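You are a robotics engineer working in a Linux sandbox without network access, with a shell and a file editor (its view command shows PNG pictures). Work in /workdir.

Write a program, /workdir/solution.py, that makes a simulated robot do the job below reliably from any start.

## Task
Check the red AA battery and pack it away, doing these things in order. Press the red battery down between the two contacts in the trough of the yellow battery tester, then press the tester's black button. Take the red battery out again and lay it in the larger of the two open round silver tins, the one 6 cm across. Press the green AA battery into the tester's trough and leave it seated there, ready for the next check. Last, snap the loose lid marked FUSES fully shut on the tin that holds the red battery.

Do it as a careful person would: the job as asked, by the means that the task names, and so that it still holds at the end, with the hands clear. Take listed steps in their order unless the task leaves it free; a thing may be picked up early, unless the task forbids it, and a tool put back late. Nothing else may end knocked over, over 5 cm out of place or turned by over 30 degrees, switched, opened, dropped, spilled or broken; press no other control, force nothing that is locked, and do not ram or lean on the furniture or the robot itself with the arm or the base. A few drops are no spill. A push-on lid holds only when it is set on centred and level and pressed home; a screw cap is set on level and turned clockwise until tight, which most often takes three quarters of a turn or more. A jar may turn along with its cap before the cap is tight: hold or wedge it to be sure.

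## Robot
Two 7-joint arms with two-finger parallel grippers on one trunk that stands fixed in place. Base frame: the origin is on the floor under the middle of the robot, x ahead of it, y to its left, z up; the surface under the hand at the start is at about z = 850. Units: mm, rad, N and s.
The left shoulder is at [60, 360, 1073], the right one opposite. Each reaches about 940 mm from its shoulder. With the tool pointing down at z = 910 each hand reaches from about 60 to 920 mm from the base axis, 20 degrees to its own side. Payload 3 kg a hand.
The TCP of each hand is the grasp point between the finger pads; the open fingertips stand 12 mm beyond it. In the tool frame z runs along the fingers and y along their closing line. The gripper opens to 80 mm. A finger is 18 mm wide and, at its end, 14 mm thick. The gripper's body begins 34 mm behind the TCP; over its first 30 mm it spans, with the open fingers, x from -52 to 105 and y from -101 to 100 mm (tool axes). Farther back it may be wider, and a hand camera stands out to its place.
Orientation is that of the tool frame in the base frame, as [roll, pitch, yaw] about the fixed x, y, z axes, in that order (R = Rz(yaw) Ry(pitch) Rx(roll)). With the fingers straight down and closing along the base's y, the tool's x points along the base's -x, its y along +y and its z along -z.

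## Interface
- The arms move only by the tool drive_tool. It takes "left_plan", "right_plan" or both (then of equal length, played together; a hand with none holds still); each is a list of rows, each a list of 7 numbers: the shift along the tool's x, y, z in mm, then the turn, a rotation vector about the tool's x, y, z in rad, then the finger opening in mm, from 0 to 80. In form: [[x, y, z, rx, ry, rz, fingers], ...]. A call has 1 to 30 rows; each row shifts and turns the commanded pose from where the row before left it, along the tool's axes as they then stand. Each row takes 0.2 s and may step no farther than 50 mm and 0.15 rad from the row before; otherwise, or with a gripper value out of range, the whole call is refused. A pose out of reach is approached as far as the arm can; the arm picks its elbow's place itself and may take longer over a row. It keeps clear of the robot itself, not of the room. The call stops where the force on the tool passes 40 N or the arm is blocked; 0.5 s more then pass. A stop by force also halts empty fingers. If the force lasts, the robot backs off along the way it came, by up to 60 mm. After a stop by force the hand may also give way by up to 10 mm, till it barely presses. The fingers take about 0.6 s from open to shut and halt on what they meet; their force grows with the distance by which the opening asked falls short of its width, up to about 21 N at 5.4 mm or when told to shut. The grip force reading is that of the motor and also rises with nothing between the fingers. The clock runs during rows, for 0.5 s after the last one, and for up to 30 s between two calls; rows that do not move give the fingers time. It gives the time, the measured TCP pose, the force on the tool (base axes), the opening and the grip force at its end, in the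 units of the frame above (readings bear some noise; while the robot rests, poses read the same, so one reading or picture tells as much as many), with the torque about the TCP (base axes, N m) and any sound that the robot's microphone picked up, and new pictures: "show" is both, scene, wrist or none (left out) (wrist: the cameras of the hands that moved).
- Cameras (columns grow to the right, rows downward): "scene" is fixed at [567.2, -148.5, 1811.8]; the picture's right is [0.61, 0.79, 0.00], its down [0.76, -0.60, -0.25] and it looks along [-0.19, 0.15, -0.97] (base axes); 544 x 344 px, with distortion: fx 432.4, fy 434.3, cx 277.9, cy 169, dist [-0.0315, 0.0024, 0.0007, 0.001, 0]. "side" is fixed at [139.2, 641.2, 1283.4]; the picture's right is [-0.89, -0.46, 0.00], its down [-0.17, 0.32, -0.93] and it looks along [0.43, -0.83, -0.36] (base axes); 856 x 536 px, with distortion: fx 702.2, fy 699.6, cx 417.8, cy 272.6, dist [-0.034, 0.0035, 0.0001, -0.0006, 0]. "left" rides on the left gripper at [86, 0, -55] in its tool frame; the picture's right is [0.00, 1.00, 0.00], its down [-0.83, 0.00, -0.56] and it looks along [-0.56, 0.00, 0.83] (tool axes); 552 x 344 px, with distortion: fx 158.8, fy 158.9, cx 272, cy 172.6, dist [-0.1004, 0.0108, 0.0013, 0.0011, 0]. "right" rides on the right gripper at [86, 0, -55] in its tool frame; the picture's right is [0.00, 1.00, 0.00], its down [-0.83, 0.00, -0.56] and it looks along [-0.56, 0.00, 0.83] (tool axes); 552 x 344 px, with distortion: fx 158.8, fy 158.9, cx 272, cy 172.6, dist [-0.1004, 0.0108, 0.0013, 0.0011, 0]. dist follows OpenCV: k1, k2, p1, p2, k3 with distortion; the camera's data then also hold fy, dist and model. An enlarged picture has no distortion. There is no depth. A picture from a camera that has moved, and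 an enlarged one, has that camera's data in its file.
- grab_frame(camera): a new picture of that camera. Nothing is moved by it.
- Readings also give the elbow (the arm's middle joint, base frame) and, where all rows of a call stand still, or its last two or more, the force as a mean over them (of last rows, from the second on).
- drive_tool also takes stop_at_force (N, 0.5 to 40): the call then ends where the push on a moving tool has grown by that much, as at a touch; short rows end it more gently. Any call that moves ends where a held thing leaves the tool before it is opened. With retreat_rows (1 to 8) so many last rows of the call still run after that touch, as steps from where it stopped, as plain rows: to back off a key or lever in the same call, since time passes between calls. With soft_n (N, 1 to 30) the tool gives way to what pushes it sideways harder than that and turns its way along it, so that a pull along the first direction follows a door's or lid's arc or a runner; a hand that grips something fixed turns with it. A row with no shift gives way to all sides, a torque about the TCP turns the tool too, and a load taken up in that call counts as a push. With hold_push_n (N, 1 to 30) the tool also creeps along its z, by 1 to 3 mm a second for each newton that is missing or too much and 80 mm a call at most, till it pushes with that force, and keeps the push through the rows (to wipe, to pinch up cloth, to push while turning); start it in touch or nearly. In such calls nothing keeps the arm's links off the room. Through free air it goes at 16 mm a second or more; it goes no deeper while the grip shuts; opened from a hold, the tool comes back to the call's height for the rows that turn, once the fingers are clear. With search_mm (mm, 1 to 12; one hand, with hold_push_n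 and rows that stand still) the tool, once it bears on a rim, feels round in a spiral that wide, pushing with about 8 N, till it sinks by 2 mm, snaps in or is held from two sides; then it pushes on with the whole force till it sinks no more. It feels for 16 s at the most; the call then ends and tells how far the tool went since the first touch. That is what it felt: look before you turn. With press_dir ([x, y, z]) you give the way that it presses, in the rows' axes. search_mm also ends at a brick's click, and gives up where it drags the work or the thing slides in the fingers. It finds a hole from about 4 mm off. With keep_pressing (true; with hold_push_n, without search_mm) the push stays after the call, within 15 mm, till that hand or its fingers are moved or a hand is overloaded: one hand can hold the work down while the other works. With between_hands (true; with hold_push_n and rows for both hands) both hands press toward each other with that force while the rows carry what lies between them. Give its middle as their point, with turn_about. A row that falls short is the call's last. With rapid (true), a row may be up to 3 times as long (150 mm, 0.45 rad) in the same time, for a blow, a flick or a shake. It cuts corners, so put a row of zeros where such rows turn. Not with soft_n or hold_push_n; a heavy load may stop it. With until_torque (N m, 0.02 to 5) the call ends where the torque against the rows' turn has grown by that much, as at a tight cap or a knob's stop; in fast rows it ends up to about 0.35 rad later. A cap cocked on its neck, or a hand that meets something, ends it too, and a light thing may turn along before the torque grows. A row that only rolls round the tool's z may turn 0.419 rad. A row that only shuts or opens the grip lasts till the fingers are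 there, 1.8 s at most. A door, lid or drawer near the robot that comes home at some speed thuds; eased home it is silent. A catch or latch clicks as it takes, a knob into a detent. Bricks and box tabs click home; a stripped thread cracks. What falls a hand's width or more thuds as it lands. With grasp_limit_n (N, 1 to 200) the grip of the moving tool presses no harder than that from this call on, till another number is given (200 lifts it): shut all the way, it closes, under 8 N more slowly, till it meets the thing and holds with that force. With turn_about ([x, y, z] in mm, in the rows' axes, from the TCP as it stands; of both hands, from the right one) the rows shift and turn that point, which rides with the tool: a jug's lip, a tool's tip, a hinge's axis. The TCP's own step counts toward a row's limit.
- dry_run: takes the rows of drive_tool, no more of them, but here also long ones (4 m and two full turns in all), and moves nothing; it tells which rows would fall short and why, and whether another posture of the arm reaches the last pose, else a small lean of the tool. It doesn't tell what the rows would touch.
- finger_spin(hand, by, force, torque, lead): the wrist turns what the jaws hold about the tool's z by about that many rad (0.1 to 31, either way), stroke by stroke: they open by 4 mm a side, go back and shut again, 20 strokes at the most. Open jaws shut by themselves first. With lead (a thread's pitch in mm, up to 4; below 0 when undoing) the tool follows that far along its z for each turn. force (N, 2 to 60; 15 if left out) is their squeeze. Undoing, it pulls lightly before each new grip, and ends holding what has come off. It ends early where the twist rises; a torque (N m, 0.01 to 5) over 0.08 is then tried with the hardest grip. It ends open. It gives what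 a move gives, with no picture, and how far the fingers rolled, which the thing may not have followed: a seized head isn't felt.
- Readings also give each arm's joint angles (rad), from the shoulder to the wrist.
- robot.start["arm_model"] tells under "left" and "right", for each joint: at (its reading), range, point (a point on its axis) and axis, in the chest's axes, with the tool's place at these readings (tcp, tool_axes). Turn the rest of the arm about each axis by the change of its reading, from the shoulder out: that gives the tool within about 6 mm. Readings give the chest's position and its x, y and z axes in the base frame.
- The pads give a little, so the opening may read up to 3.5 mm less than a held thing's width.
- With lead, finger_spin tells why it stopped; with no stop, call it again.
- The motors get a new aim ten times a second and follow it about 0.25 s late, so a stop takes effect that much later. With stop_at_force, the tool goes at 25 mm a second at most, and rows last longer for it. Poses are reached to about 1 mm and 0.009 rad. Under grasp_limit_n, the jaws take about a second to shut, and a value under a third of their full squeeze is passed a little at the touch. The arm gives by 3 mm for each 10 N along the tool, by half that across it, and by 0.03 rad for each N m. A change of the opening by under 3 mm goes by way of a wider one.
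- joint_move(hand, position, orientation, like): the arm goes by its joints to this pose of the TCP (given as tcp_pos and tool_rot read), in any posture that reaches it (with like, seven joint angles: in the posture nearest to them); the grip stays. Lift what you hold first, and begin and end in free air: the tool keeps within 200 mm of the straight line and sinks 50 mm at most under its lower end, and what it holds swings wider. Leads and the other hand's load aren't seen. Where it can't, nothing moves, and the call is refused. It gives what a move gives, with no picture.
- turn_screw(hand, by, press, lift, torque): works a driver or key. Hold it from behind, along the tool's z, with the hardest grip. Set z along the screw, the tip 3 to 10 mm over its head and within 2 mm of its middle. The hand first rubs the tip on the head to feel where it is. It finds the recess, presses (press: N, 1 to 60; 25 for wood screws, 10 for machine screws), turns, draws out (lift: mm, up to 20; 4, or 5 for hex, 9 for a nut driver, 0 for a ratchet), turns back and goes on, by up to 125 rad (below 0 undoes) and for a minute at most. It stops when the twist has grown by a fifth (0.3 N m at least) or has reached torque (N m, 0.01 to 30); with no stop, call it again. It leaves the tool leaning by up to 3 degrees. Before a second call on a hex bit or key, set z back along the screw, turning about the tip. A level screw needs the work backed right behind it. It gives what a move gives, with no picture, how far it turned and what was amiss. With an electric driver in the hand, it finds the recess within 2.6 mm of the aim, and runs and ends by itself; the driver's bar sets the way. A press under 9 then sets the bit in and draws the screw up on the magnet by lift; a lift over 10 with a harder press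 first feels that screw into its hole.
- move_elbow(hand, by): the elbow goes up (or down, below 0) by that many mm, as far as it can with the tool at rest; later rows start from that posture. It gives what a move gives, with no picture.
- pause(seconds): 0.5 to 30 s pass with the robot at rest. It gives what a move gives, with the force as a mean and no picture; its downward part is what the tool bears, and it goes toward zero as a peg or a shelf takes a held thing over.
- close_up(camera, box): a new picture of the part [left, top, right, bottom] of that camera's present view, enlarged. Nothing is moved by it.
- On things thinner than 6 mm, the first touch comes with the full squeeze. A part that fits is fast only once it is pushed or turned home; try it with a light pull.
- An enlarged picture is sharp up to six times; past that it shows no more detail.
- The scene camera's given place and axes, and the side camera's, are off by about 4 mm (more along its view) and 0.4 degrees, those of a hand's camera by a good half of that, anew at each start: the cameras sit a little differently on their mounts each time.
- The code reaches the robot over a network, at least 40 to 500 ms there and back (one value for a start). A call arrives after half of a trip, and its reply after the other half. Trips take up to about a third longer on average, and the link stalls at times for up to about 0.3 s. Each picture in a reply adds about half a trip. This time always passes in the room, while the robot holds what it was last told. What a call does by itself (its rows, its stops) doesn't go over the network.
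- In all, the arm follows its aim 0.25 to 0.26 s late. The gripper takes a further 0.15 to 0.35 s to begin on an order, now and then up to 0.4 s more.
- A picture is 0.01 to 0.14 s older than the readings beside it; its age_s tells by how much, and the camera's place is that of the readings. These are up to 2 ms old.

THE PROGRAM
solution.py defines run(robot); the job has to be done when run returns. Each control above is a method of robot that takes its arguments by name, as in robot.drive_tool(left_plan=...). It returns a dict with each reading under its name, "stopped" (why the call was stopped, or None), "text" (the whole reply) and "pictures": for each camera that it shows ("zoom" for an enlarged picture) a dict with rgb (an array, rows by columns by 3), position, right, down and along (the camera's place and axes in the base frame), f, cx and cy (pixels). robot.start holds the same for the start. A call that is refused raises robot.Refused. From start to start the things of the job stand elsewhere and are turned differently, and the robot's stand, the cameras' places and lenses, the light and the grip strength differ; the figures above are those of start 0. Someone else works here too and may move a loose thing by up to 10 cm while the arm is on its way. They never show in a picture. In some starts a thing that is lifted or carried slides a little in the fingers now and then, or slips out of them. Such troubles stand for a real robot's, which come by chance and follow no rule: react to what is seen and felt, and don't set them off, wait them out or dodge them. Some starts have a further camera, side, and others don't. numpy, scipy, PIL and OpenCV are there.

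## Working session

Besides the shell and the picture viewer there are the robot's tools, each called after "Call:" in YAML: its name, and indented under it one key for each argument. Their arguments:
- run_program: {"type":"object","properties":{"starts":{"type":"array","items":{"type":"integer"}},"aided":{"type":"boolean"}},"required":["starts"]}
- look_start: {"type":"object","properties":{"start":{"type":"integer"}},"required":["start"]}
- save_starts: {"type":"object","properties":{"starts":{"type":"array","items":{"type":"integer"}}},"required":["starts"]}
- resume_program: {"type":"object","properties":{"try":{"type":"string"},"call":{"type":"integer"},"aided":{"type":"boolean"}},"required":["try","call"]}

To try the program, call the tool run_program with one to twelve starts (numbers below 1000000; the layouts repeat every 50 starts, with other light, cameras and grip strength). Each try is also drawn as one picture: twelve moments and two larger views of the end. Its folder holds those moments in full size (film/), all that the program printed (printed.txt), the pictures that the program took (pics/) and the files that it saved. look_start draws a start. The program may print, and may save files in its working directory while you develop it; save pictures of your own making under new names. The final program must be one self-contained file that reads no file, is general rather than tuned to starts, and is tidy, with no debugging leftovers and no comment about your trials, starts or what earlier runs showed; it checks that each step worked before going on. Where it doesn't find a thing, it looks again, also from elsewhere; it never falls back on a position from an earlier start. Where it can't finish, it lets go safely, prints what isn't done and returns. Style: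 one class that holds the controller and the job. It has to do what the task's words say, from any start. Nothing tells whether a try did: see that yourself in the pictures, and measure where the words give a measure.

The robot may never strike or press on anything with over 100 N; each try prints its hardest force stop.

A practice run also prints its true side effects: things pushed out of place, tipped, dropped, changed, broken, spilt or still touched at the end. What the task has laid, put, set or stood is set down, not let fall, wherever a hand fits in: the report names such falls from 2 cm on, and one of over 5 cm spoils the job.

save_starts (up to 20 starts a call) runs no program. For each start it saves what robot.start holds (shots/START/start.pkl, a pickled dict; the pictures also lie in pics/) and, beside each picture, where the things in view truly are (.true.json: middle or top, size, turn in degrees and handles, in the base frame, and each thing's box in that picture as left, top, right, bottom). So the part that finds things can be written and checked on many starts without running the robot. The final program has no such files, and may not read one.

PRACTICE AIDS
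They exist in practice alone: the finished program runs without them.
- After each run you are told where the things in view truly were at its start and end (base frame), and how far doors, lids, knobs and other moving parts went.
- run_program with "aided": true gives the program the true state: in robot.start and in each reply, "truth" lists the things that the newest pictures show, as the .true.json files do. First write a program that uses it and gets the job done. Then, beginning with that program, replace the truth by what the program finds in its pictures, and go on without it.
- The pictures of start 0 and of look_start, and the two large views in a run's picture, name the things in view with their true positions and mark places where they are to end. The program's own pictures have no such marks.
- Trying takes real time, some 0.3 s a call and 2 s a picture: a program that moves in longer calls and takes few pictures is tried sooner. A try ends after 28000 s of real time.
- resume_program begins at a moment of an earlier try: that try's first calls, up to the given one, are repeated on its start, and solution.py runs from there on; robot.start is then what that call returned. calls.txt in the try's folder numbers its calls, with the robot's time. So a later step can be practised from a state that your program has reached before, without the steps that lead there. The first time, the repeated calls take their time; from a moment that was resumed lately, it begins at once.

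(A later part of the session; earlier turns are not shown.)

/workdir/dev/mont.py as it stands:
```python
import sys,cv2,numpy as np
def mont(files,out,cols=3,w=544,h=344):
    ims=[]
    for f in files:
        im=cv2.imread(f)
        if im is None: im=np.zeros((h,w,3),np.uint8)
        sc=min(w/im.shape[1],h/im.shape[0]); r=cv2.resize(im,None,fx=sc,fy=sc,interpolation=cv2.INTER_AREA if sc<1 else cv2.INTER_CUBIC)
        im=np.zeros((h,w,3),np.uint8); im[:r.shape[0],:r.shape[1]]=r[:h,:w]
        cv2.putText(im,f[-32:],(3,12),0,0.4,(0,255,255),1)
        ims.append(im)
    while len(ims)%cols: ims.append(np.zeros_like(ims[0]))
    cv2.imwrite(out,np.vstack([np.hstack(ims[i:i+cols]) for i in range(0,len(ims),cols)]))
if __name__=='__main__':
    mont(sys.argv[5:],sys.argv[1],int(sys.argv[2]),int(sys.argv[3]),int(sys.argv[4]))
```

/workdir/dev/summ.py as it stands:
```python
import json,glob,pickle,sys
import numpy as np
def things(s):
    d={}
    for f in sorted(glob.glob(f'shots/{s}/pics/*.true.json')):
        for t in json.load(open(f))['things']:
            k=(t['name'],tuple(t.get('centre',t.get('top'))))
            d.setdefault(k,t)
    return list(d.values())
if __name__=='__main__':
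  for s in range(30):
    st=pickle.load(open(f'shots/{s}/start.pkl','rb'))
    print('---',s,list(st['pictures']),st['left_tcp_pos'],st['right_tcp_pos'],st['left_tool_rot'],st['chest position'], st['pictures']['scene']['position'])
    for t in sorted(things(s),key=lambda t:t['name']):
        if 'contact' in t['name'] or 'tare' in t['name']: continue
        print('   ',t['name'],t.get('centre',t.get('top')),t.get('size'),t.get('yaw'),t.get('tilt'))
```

View /workdir/dev/m1.png

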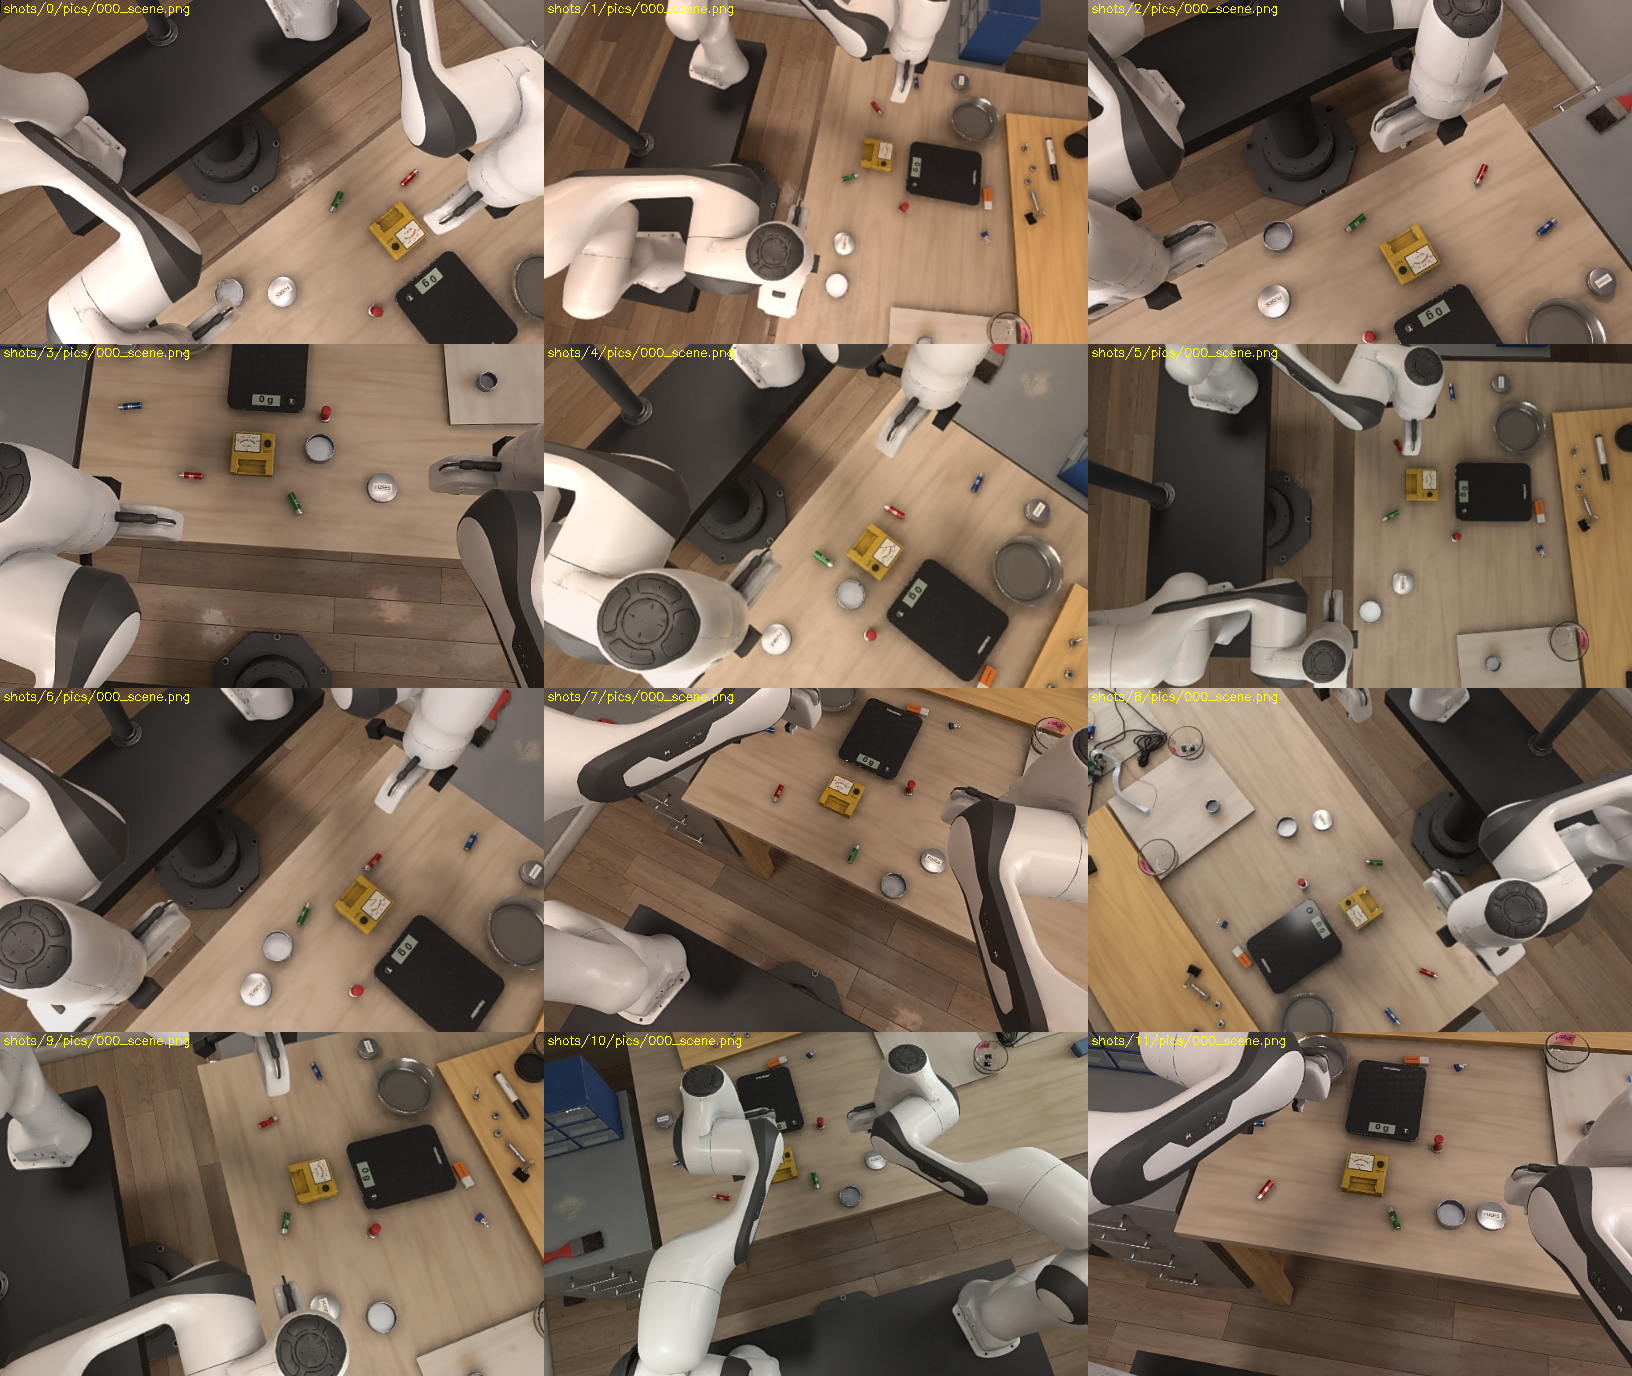

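View /workdir/dev/m2.png

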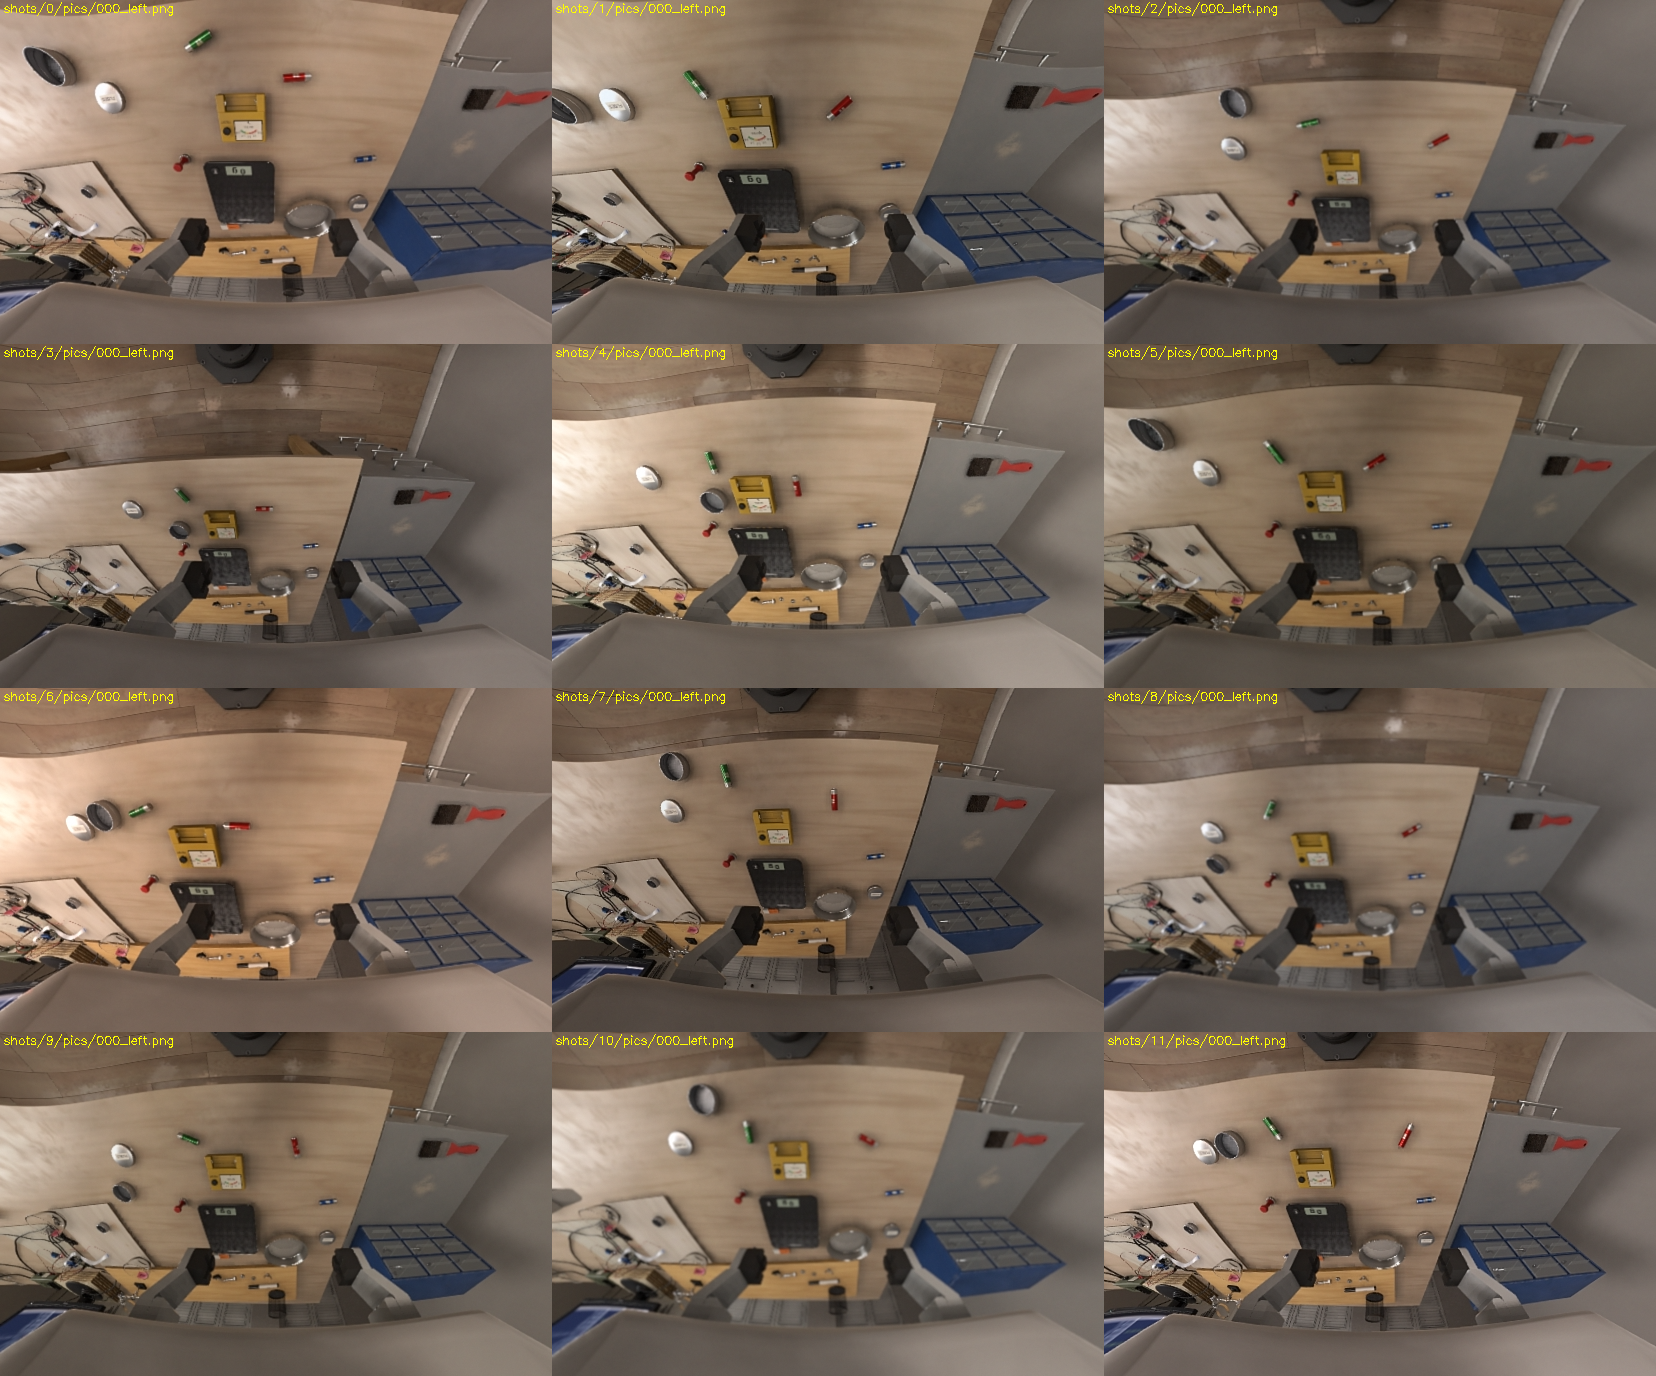

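```bash
cd /workdir; cat > dev/summ2.py <<'E'
import sys; sys.path.insert(0,'dev')
from summ import *
for s in range(30):
    st=pickle.load(open(f'shots/{s}/start.pkl','rb'))
    T=things(s)
    g=lambda n:[t for t in T if t['name']==n]
    f=lambda t:'%d,%d,%d'%(t['centre'][0],t['centre'][1],t['yaw'])
    p=st['pictures']['left']
    print(s,len(st['pictures']),p['rgb'].shape[:2],p['f'],'tester',f(g('cell tester')[0]),'z',g('cell tester')[0]['foot_top_z'][0],'bats',[f(t) for t in g('aa battery') if t['tilt']<10],'tin',f(g('fuse tin')[0]),'lid',f(g('fuse tin lid')[0]))
E
python3 dev/summ2.py
cat > solution.py <<'E'
import numpy as np, cv2, pickle
from scipy.spatial.transform import Rotation as Rot

def pose(r,h): return np.array(r[h+'_tcp_pos'],float), Rot.from_euler('xyz',r[h+'_tool_rot'])
def down(yaw): return Rot.from_euler('xyz',[np.pi,0,np.pi+yaw])
def go(robot,r,h,p,R,w,**k):
    p0,R0=pose(r,h); p=np.array(p,float)
    rv=(R0.inv()*R).as_rotvec()
    n=int(max(1,np.ceil(np.linalg.norm(p-p0)/40),np.ceil(np.linalg.norm(rv)/0.14)))
    rows=[];Rc=R0
    for i in range(n):
        rows.append(list(Rc.inv().apply((p-p0)/n))+list(rv/n)+[w]); Rc=Rc*Rot.from_rotvec(rv/n)
    return robot.drive_tool(**{h+'_plan':rows},**k)
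def find(r,n): return [t for t in r['truth'] if t['name']==n]
def run(robot):
    r=robot.start
    print(type(r['truth']), r['truth'])
    T=r['truth']
    tr=np.array(find(r,'cell tester trough')[0]['top'])
    tin=np.array(find(r,'fuse tin')[0]['centre']); lid=np.array(find(r,'fuse tin lid')[0]['centre'])
    r=go(robot,r,'left',tr+[40,0,80],down(0),80,show='wrist'); print(r['text'])
    z=robot.close_up(camera='left',box=[200,60,350,200]); print(z['text']); print({k:v for k,v in z['pictures']['zoom'].items() if k!='rgb'}, z['pictures']['zoom']['rgb'].shape)
    r=go(robot,r,'left',tr+[0,0,45],down(0),80,show='wrist'); print(r['text'])
    z=robot.close_up(camera='left',box=[200,110,350,230])
    z=robot.close_up(camera='side',box=[170,340,310,440])
    r=go(robot,r,'left',tr+[0,0,55],down(np.pi/2),80,show='wrist'); print(r['text'])
    z=robot.close_up(camera='left',box=[200,90,350,230])
    r=go(robot,r,'left',tr+[0,0,55],down(0),80)
    r=go(robot,r,'left',tr+[0,0,55],down(-np.pi/2),80,show='wrist'); print(r['text'])
    z=robot.close_up(camera='left',box=[200,90,350,230])
    r=go(robot,r,'left',tr+[0,100,250],down(0),80)
    r=go(robot,r,'right',tin+[0,0,60],down(0),80,show='wrist')
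    z=robot.close_up(camera='right',box=[200,90,350,230])
    r=go(robot,r,'right',lid+[0,0,60],down(0),80,show='wrist')
    z=robot.close_up(camera='right',box=[200,90,350,230])
    z=robot.close_up(camera='side',box=[360,260,500,350])
E
```

```text
0 4 (344, 552) 158.8 tester 644,120,-90 z 850.0 bats ['571,222,-86', '511,54,115'] tin 524,-252,6 lid 590,-160,-90
1 4 (344, 552) 158.8 tester 644,70,-90 z 850.0 bats ['621,229,133', '574,-14,-151'] tin 587,-325,63 lid 590,-210,-90
2 4 (344, 552) 158.8 tester 694,20,-90 z 850.0 bats ['623,246,123', '582,-45,102'] tin 529,-196,-115 lid 640,-260,-90
3 4 (344, 552) 158.8 tester 694,70,-90 z 850.0 bats ['640,200,-90', '593,-28,30'] tin 715,-72,-125 lid 640,-210,-90
4 4 (344, 552) 158.8 tester 594,70,-90 z 850.0 bats ['573,173,6', '514,-14,-178'] tin 607,-39,-39 lid 540,-210,-90
5 4 (344, 552) 158.8 tester 644,20,-90 z 850.0 bats ['581,130,122', '555,-70,28'] tin 498,-340,-58 lid 590,-260,-90
6 4 (344, 552) 158.8 tester 644,20,-90 z 850.0 bats ['600,109,87', '562,-79,-74'] tin 566,-168,90 lid 590,-260,-90
7 4 (344, 552) 158.8 tester 644,120,-90 z 850.0 bats ['576,274,5', '516,25,-180'] tin 484,-96,-1 lid 590,-160,-90
8 4 (344, 552) 158.8 tester 694,120,-90 z 850.0 bats ['643,368,-56', '588,34,141'] tin 739,-198,134 lid 640,-160,-90
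9 4 (344, 552) 158.8 tester 644,20,-90 z 850.0 bats ['584,194,-164', '558,-61,65'] tin 697,-308,-36 lid 590,-260,-90
10 4 (344, 552) 158.8 tester 594,120,-90 z 850.0 bats ['547,306,-115', '524,29,0'] tin 449,-55,69 lid 540,-160,-90
11 4 (344, 552) 158.8 tester 594,70,-90 z 850.0 bats ['522,280,-22', '502,-7,-154'] tin 527,-124,-6 lid 540,-210,-90
12 4 (344, 552) 158.8 tester 694,70,-90 z 850.0 bats ['630,179,-16', '570,-24,29'] tin 576,-116,-138 lid 640,-210,-90
13 4 (344, 552) 158.8 tester 644,120,-90 z 850.0 bats ['590,313,60', '540,37,-76'] tin 487,-142,-163 lid 590,-160,-90
14 4 (344, 552) 158.8 tester 644,20,-90 z 850.0 bats ['625,157,51', '555,-53,148'] tin 483,-129,-51 lid 590,-260,-90
15 4 (344, 552) 158.8 tester 694,70,-90 z 850.0 bats ['649,172,-179', '575,5,87'] tin 654,-316,-65 lid 640,-210,-90
16 4 (344, 552) 158.8 tester 644,20,-90 z 850.0 bats ['589,166,15', '519,-47,-102'] tin 558,-127,176 lid 590,-260,-90
17 4 (344, 552) 158.8 tester 694,70,-90 z 850.0 bats ['661,202,-133', '593,10,7'] tin 765,-172,178 lid 640,-210,-90
18 4 (344, 552) 158.8 tester 644,120,-90 z 850.0 bats ['590,273,-175', '539,55,102'] tin 697,-117,173 lid 590,-160,-90
19 4 (344, 552) 158.8 tester 594,20,-90 z 850.0 bats ['552,117,155', '487,-41,-55'] tin 642,-251,1 lid 540,-260,-90
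20 4 (344, 552) 158.8 tester 644,70,-90 z 850.0 bats ['592,284,-68', '525,-28,-94'] tin 506,-169,105 lid 590,-210,-90
21 4 (344, 552) 158.8 tester 594,20,-90 z 850.0 bats ['549,185,31', '480,-60,-90'] tin 442,-214,-83 lid 540,-260,-90
22 4 (344, 552) 158.8 tester 694,20,-90 z 850.0 bats ['647,140,63', '568,-62,120'] tin 532,-167,167 lid 640,-260,-90
23 4 (344, 552) 158.8 tester 644,120,-90 z 850.0 bats ['603,361,-62', '530,40,-90'] tin 628,2,86 lid 590,-160,-90
24 4 (344, 552) 158.8 tester 594,70,-90 z 850.0 bats ['555,262,-97', '509,6,-113'] tin 654,-259,-1 lid 540,-210,-90
25 4 (344, 552) 158.8 tester 644,120,-90 z 850.0 bats ['622,330,-43', '559,51,7'] tin 490,-207,60 lid 590,-160,-90
26 4 (344, 552) 158.8 tester 644,20,-90 z 850.0 bats ['595,236,-124', '537,-75,-172'] tin 690,-246,-85 lid 590,-260,-90
27 4 (344, 552) 158.8 tester 594,20,-90 z 850.0 bats ['544,270,-156', '480,-60,-90'] tin 575,-84,39 lid 540,-260,-90
28 4 (344, 552) 158.8 tester 644,20,-90 z 850.0 bats ['585,217,-47', '564,-77,-152'] tin 635,-345,165 lid 590,-260,-90
29 4 (344, 552) 158.8 tester 694,120,-90 z 850.0 bats ['655,202,-153', '622,34,-11'] tin 728,-193,42 lid 640,-160,-90
```

Call:
run_program:
  starts: [0]
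  aided: true

```text
start 0: the program ran to its end; ended at 23 s after 16 calls; force stops 0; side effects: none; picture: runs/003_start0/film.png
truly, at the start (base frame, mm): aa battery middle [571.0, 222.0, 857.0], turned -86.0 degrees; cell tester trough top [611.0, 120.0, 862.0], turned -90.0 degrees; cell tester test button middle [665.0, 89.0, 876.0], slid to -0.0 (shut 0.0, open 5.0); fuse tin middle [524.0, -252.0, 862.0], turned 6.0 degrees; aa battery middle [511.0, 54.0, 857.0], turned 115.0 degrees; cell tester spring contact middle [611.0, 150.0, 869.0], slid to -0.0 (shut 0.0, open 1.0); cell tester middle [644.0, 120.0, 862.0], turned -90.0 degrees; cell tester plunger contact middle [611.0, 88.0, 869.0], slid to 0.0 (shut 0.0, open 7.0); fuse tin lid middle [590.0, -160.0, 856.0], turned -90.0 degrees; kitchen scale tare button middle [764.0, 45.0, 869.0], slid to -0.0 (shut 0.0, open 2.0); pick-up magnet middle [740.0, -30.0, 872.0], turned -90.0 degrees; kitchen scale middle [850.0, 100.0, 859.0], turned -90.0 degrees; aa battery middle [737.0, 400.0, 857.0], turned -82.0 degrees; silver disc tin middle [837.0, -378.0, 871.0], turned -90.0 degrees; steel parts dish middle [925.0, 285.0, 871.0], turned -90.0 degrees; glass bowl middle [799.0, -584.0, 890.0], turned -90.0 degrees
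truly, at the end (base frame, mm): aa battery middle [571.0, 222.0, 857.0], turned -86.0 degrees; cell tester trough top [611.0, 120.0, 862.0], turned -90.0 degrees; cell tester test button middle [665.0, 89.0, 876.0], slid to -0.0 (shut 0.0, open 5.0); fuse tin middle [510.0, -304.0, 862.0], turned 7.0 degrees; aa battery middle [511.0, 54.0, 857.0], turned 115.0 degrees; fuse tin lid middle [590.0, -160.0, 856.0], turned -90.0 degrees; pick-up magnet middle [740.0, -30.0, 872.0], turned -90.0 degrees; cell tester spring contact middle [611.0, 150.0, 869.0], slid to -0.0 (shut 0.0, open 1.0); cell tester plunger contact middle [611.0, 88.0, 869.0], slid to 0.0 (shut 0.0, open 7.0); cell tester middle [644.0, 120.0, 862.0], turned -90.0 degrees; kitchen scale tare button middle [764.0, 45.0, 869.0], slid to -0.0 (shut 0.0, open 2.0); silver disc tin middle [837.0, -378.0, 871.0], turned -90.0 degrees; aa battery middle [737.0, 400.0, 857.0], turned -82.0 degrees; kitchen scale middle [850.0, 100.0, 859.0], turned -90.0 degrees; steel parts dish middle [925.0, 285.0, 871.0], turned -90.0 degrees; blue binder clip middle [983.0, -60.0, 854.0], turned -150.0 degrees
truly, parts that move: cell tester test button slides from 0 (shut) to 5 (open) mm: -0 at the start, -0 to -0 on the way, -0 at the end; cell tester spring contact slides from 0 (shut) to 1 (open) mm: -0 at the start, -0 to -0 on the way, -0 at the end; cell tester plunger contact slides from 0 (shut) to 7 (open) mm: 0 at the start, 0 to 0 on the way, 0 at the end; kitchen scale tare button slides from 0 (shut) to 2 (open) mm: -0 at the start, -0 to -0 on the way, -0 at the end
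own
{'position': array([564.3, 120.5, 996.6]), 'right': array([ 1.1e-03,  1.0e+00, -1.0e-04]), 'down': array([ 0.8274, -0.0009,  0.5616]), 'along': array([ 5.616e-01, -7.000e-04, -8.274e-01]), 'f': 365.4, 'cx': 268.7, 'cy': 282.0, 'age_s': 0.022} (347, 552, 3)
time: 3.5
left_tcp_pos: [612.1, 120.1, 908.0]
left_tool_rot: [-3.142, 0.002, 3.142]
left_force: [0.8, -0.1, 0.5]
left_torque: [-0.01, 0.0, -0.01]
left_width: 80.2
left_grasp_force: 0.1
left_joint angles: [0.3, 0.368, 0.113, 2.021, -0.061, 0.752, 0.45]
left_elbow: [239.9, 296.1, 1338.2]
right_tcp_pos: [556.7, -326.6, 1098.0]
right_tool_rot: [3.141, 0.0, 3.142]
right_force: [0.3, -0.2, 0.6]
right_torque: [0.01, 0.0, 0.0]
right_width: 79.9
right_grasp_force: 0.1
right_joint angles: [0.0, -0.169, 0.063, 2.192, 0.012, 1.121, 0.058]
right_elbow: [87.4, -353.9, 1399.8]
left joints allow a turn about the tool's z of: [4.712, -1.745]
chest position: [0.2, 0.0, 1072.9]
chest axes: [[1.0, 0.0, -0.0001], [0.0, 1.0, 0.0], [0.0001, 0.0, 1.0]]
time: 7.6
left_tcp_pos: [611.0, 119.4, 917.6]
left_tool_rot: [-3.14, -0.003, -1.567]
left_force: [0.2, -0.4, 0.5]
left_torque: [0.0, -0.01, -0.02]
left_width: 80.2
left_grasp_force: 0.0
left_joint angles: [0.525, 0.351, -0.119, 2.019, 0.061, 0.771, 1.944]
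left_elbow: [226.5, 273.1, 1342.7]
right_tcp_pos: [556.6, -326.6, 1098.1]
right_tool_rot: [3.141, 0.0, 3.142]
right_force: [0.3, -0.6, -0.5]
right_torque: [-0.01, 0.0, 0.01]
right_width: 79.9
right_grasp_force: 0.1
right_joint angles: [0.002, -0.169, 0.063, 2.192, 0.012, 1.119, 0.058]
right_elbow: [87.4, -353.9, 1399.8]
left joints allow a turn about the tool's z of: [6.283, -0.175]
chest position: [0.1, 0.0, 1072.9]
chest axes: [[1.0, 0.0, 0.0], [0.0, 1.0, 0.0], [0.0, 0.0, 1.0]]
time: 14.6
left_tcp_pos: [611.1, 120.0, 916.4]
left_tool_rot: [-3.134, 0.002, 1.566]
left_force: [-0.1, 0.8, -0.3]
left_torque: [-0.03, 0.02, 0.0]
left_width: 80.2
left_grasp_force: 0.0
left_joint angles: [0.079, 0.375, 0.346, 2.011, -0.169, 0.789, -1.054]
left_elbow: [246.1, 316.6, 1342.6]
right_tcp_pos: [556.6, -326.5, 1098.1]
right_tool_rot: [3.141, 0.0, 3.142]
right_force: [-0.2, -0.6, 1.4]
right_torque: [-0.02, -0.04, -0.02]
right_width: 79.9
right_grasp_force: 0.0
right_joint angles: [0.002, -0.169, 0.063, 2.192, 0.012, 1.119, 0.058]
right_elbow: [87.4, -353.9, 1399.8]
left joints allow a turn about the tool's z of: [3.142, -3.316]
chest position: [0.2, 0.1, 1072.9]
chest axes: [[1.0, 0.0, -0.0001], [0.0, 1.0, -0.0001], [0.0001, 0.0001, 1.0]]
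```

```bash
cd /workdir; ls runs/003_start0 runs/003_start0/pics; cat runs/003_start0/calls.txt | cut -c1-200; head -c 1500 runs/003_start0/printed.txt; python3 dev/mont.py dev/m1.png 3 552 400 $(ls runs/003_start0/pics/*.png | grep -v 000_)
```

```text
runs/003_start0:
calls.txt
film
film.png
pics
printed.txt
solution.py

runs/003_start0/pics:
000_left.json
000_left.png
000_right.json
000_right.png
000_scene.json
000_scene.png
000_side.json
000_side.png
001_left.json
001_left.png
002_zoom.json
002_zoom.png
003_left.json
003_left.png
004_zoom.json
004_zoom.png
005_zoom.json
005_zoom.png
006_left.json
006_left.png
008_zoom.json
008_zoom.png
010_left.json
010_left.png
012_zoom.json
012_zoom.png
014_right.json
014_right.png
016_zoom.json
016_zoom.png
017_right.json
017_right.png
018_zoom.json
018_zoom.png
019_zoom.json
019_zoom.png
1 1.7 s drive_tool
2 2.1 s close_up
3 3.5 s drive_tool
4 3.9 s close_up
5 4.3 s close_up
6 7.6 s drive_tool
7 8.1 s close_up
8 11.4 s drive_tool
9 14.6 s drive_tool
10 15.0 s close_up
11 18.3 s drive_tool
12 20.1 s drive_tool
13 20.5 s close_up
14 22.0 s drive_tool
15 22.5 s close_up
16 22.9 s close_up
<class 'list'> [{'name': 'aa battery', 'centre': [571.0, 222.0, 857.0], 'size': [50.0, 14.0, 15.0], 'yaw': -86.0, 'tilt': 0, 'foot_top_z': [850.0, 864.0]}, {'name': 'cell tester trough', 'top': [611.0, 120.0, 862.0], 'size': [56.0, 16.0], 'yaw': -90.0}, {'name': 'cell tester test button', 'centre': [665.0, 89.0, 876.0], 'handles': [[665.0, 89.0, 879.0]], 'moves': 'slides', 'axis': [0.0, 0.0, -1.0], 'now': -0.0, 'shut_open': [0.0, 5.0]}, {'name': 'fuse tin', 'centre': [524.0, -252.0, 862.0], 'size': [62.0, 62.0, 24.0], 'yaw': 6.0, 'tilt': 0, 'foot_top_z': [850.0, 874.0]}, {'name': 'aa battery', 'centre': [511.0, 54.0, 857.0], 'size': [50.0, 14.0,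 15.0], 'yaw': 115.0, 'tilt': 0, 'foot_top_z': [850.0, 864.0]}, {'name': 'cell tester spring contact', 'centre': [611.0, 150.0, 869.0], 'moves': 'slides', 'axis': [0.0, 1.0, 0.0], 'now': -0.0, 'shut_open': [0.0, 1.0]}, {'name': 'cell tester', 'centre': [644.0, 120.0, 862.0], 'size': [90.0, 92.0, 24.0], 'yaw': -90.0, 'tilt': 0, 'foot_top_z': [850.0, 874.0]}, {'name': 'cell tester plunger contact', 'centre': [611.0, 88.0, 869.0], 'moves': 'slides', 'axis': [0.0, 1.0, 0.0], 'now': 0.0, 'shut_open': [0.0, 7.0]}, {'name': 'fuse tin lid', 'centre': [590.0, -160.0, 856.0], 'size': [63.0, 63.0, 11.0], 'yaw': -90.0, 'tilt': 0, 'foot_top_z': [850.0, 861.0]}, {'name': 'kitchen scale tare button', 'centre': [764.0, 45.0, 869.0], 'handles': [[764.0, 45.0, 871.0]], 'moves': 'slides', 'axis': [0.0, 0.0, -1.0], 'now': -0.0, 'shut_open': [0.0, 2.0]}, {
```

View /workdir/dev/m1.png

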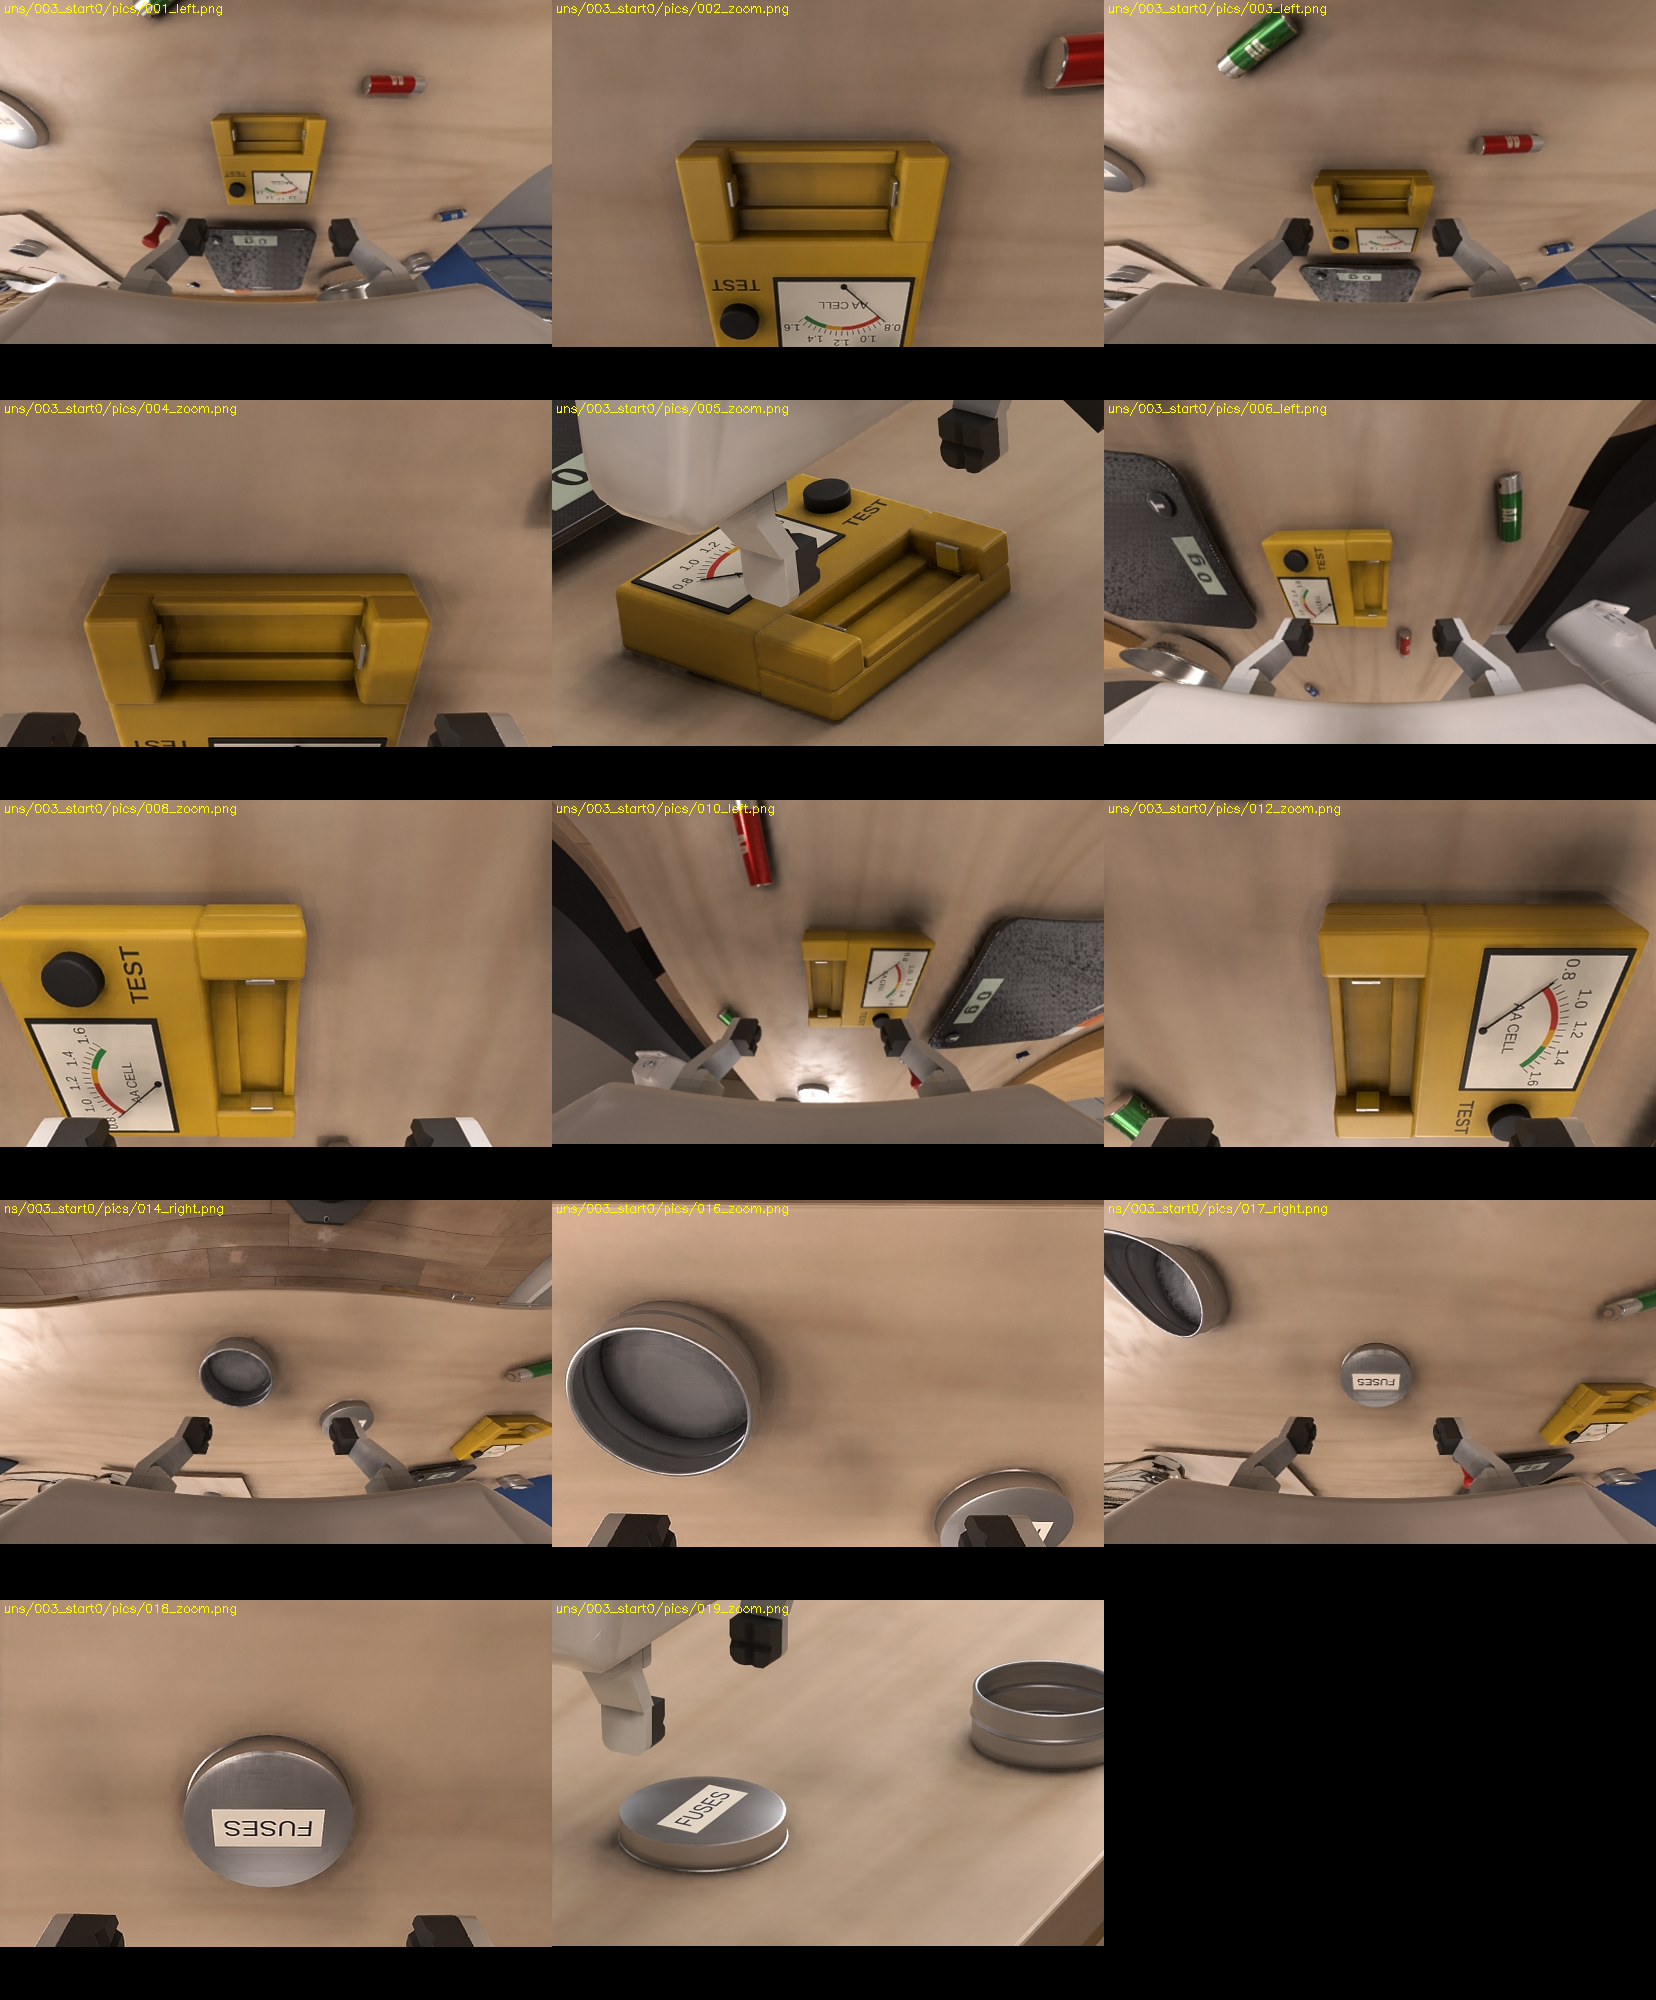

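```bash
cd /workdir; python3 dev/mont.py dev/m1.png 2 1000 630 runs/003_start0/pics/{002,004,005,012}_zoom.png; cat runs/003_start0/pics/{002,004,005,012}_zoom.json
```

```text
{"position": [564.3, 120.5, 996.6], "right": [0.0011, 1.0, -0.0001], "down": [0.8274, -0.0009, 0.5616], "along": [0.5616, -0.0007, -0.8274], "f": 365.4, "cx": 268.7, "cy": 282.0, "age_s": 0.022}{"position": [525.7, 120.3, 963.5], "right": [0.0012, 1.0, -0.0], "down": [0.8273, -0.0009, 0.5618], "along": [0.5618, -0.0007, -0.8273], "f": 440.9, "cx": 267.2, "cy": 181.5, "age_s": 0.044}{"position": [139.2, 641.2, 1283.4], "right": [-0.8854, -0.4648, 0.0], "down": [-0.1672, 0.3185, -0.933], "along": [0.4337, -0.8261, -0.3598], "f": 3723.3, "cx": 1374.3, "cy": -359.3, "age_s": 0.041}{"position": [611.2, 205.3, 972.0], "right": [1.0, -0.0035, -0.0065], "down": [0.0007, -0.8265, 0.5629], "along": [-0.0073, -0.5629, -0.8265], "f": 374.8, "cx": 268.5, "cy": 206.2, "age_s": 0.049}
```

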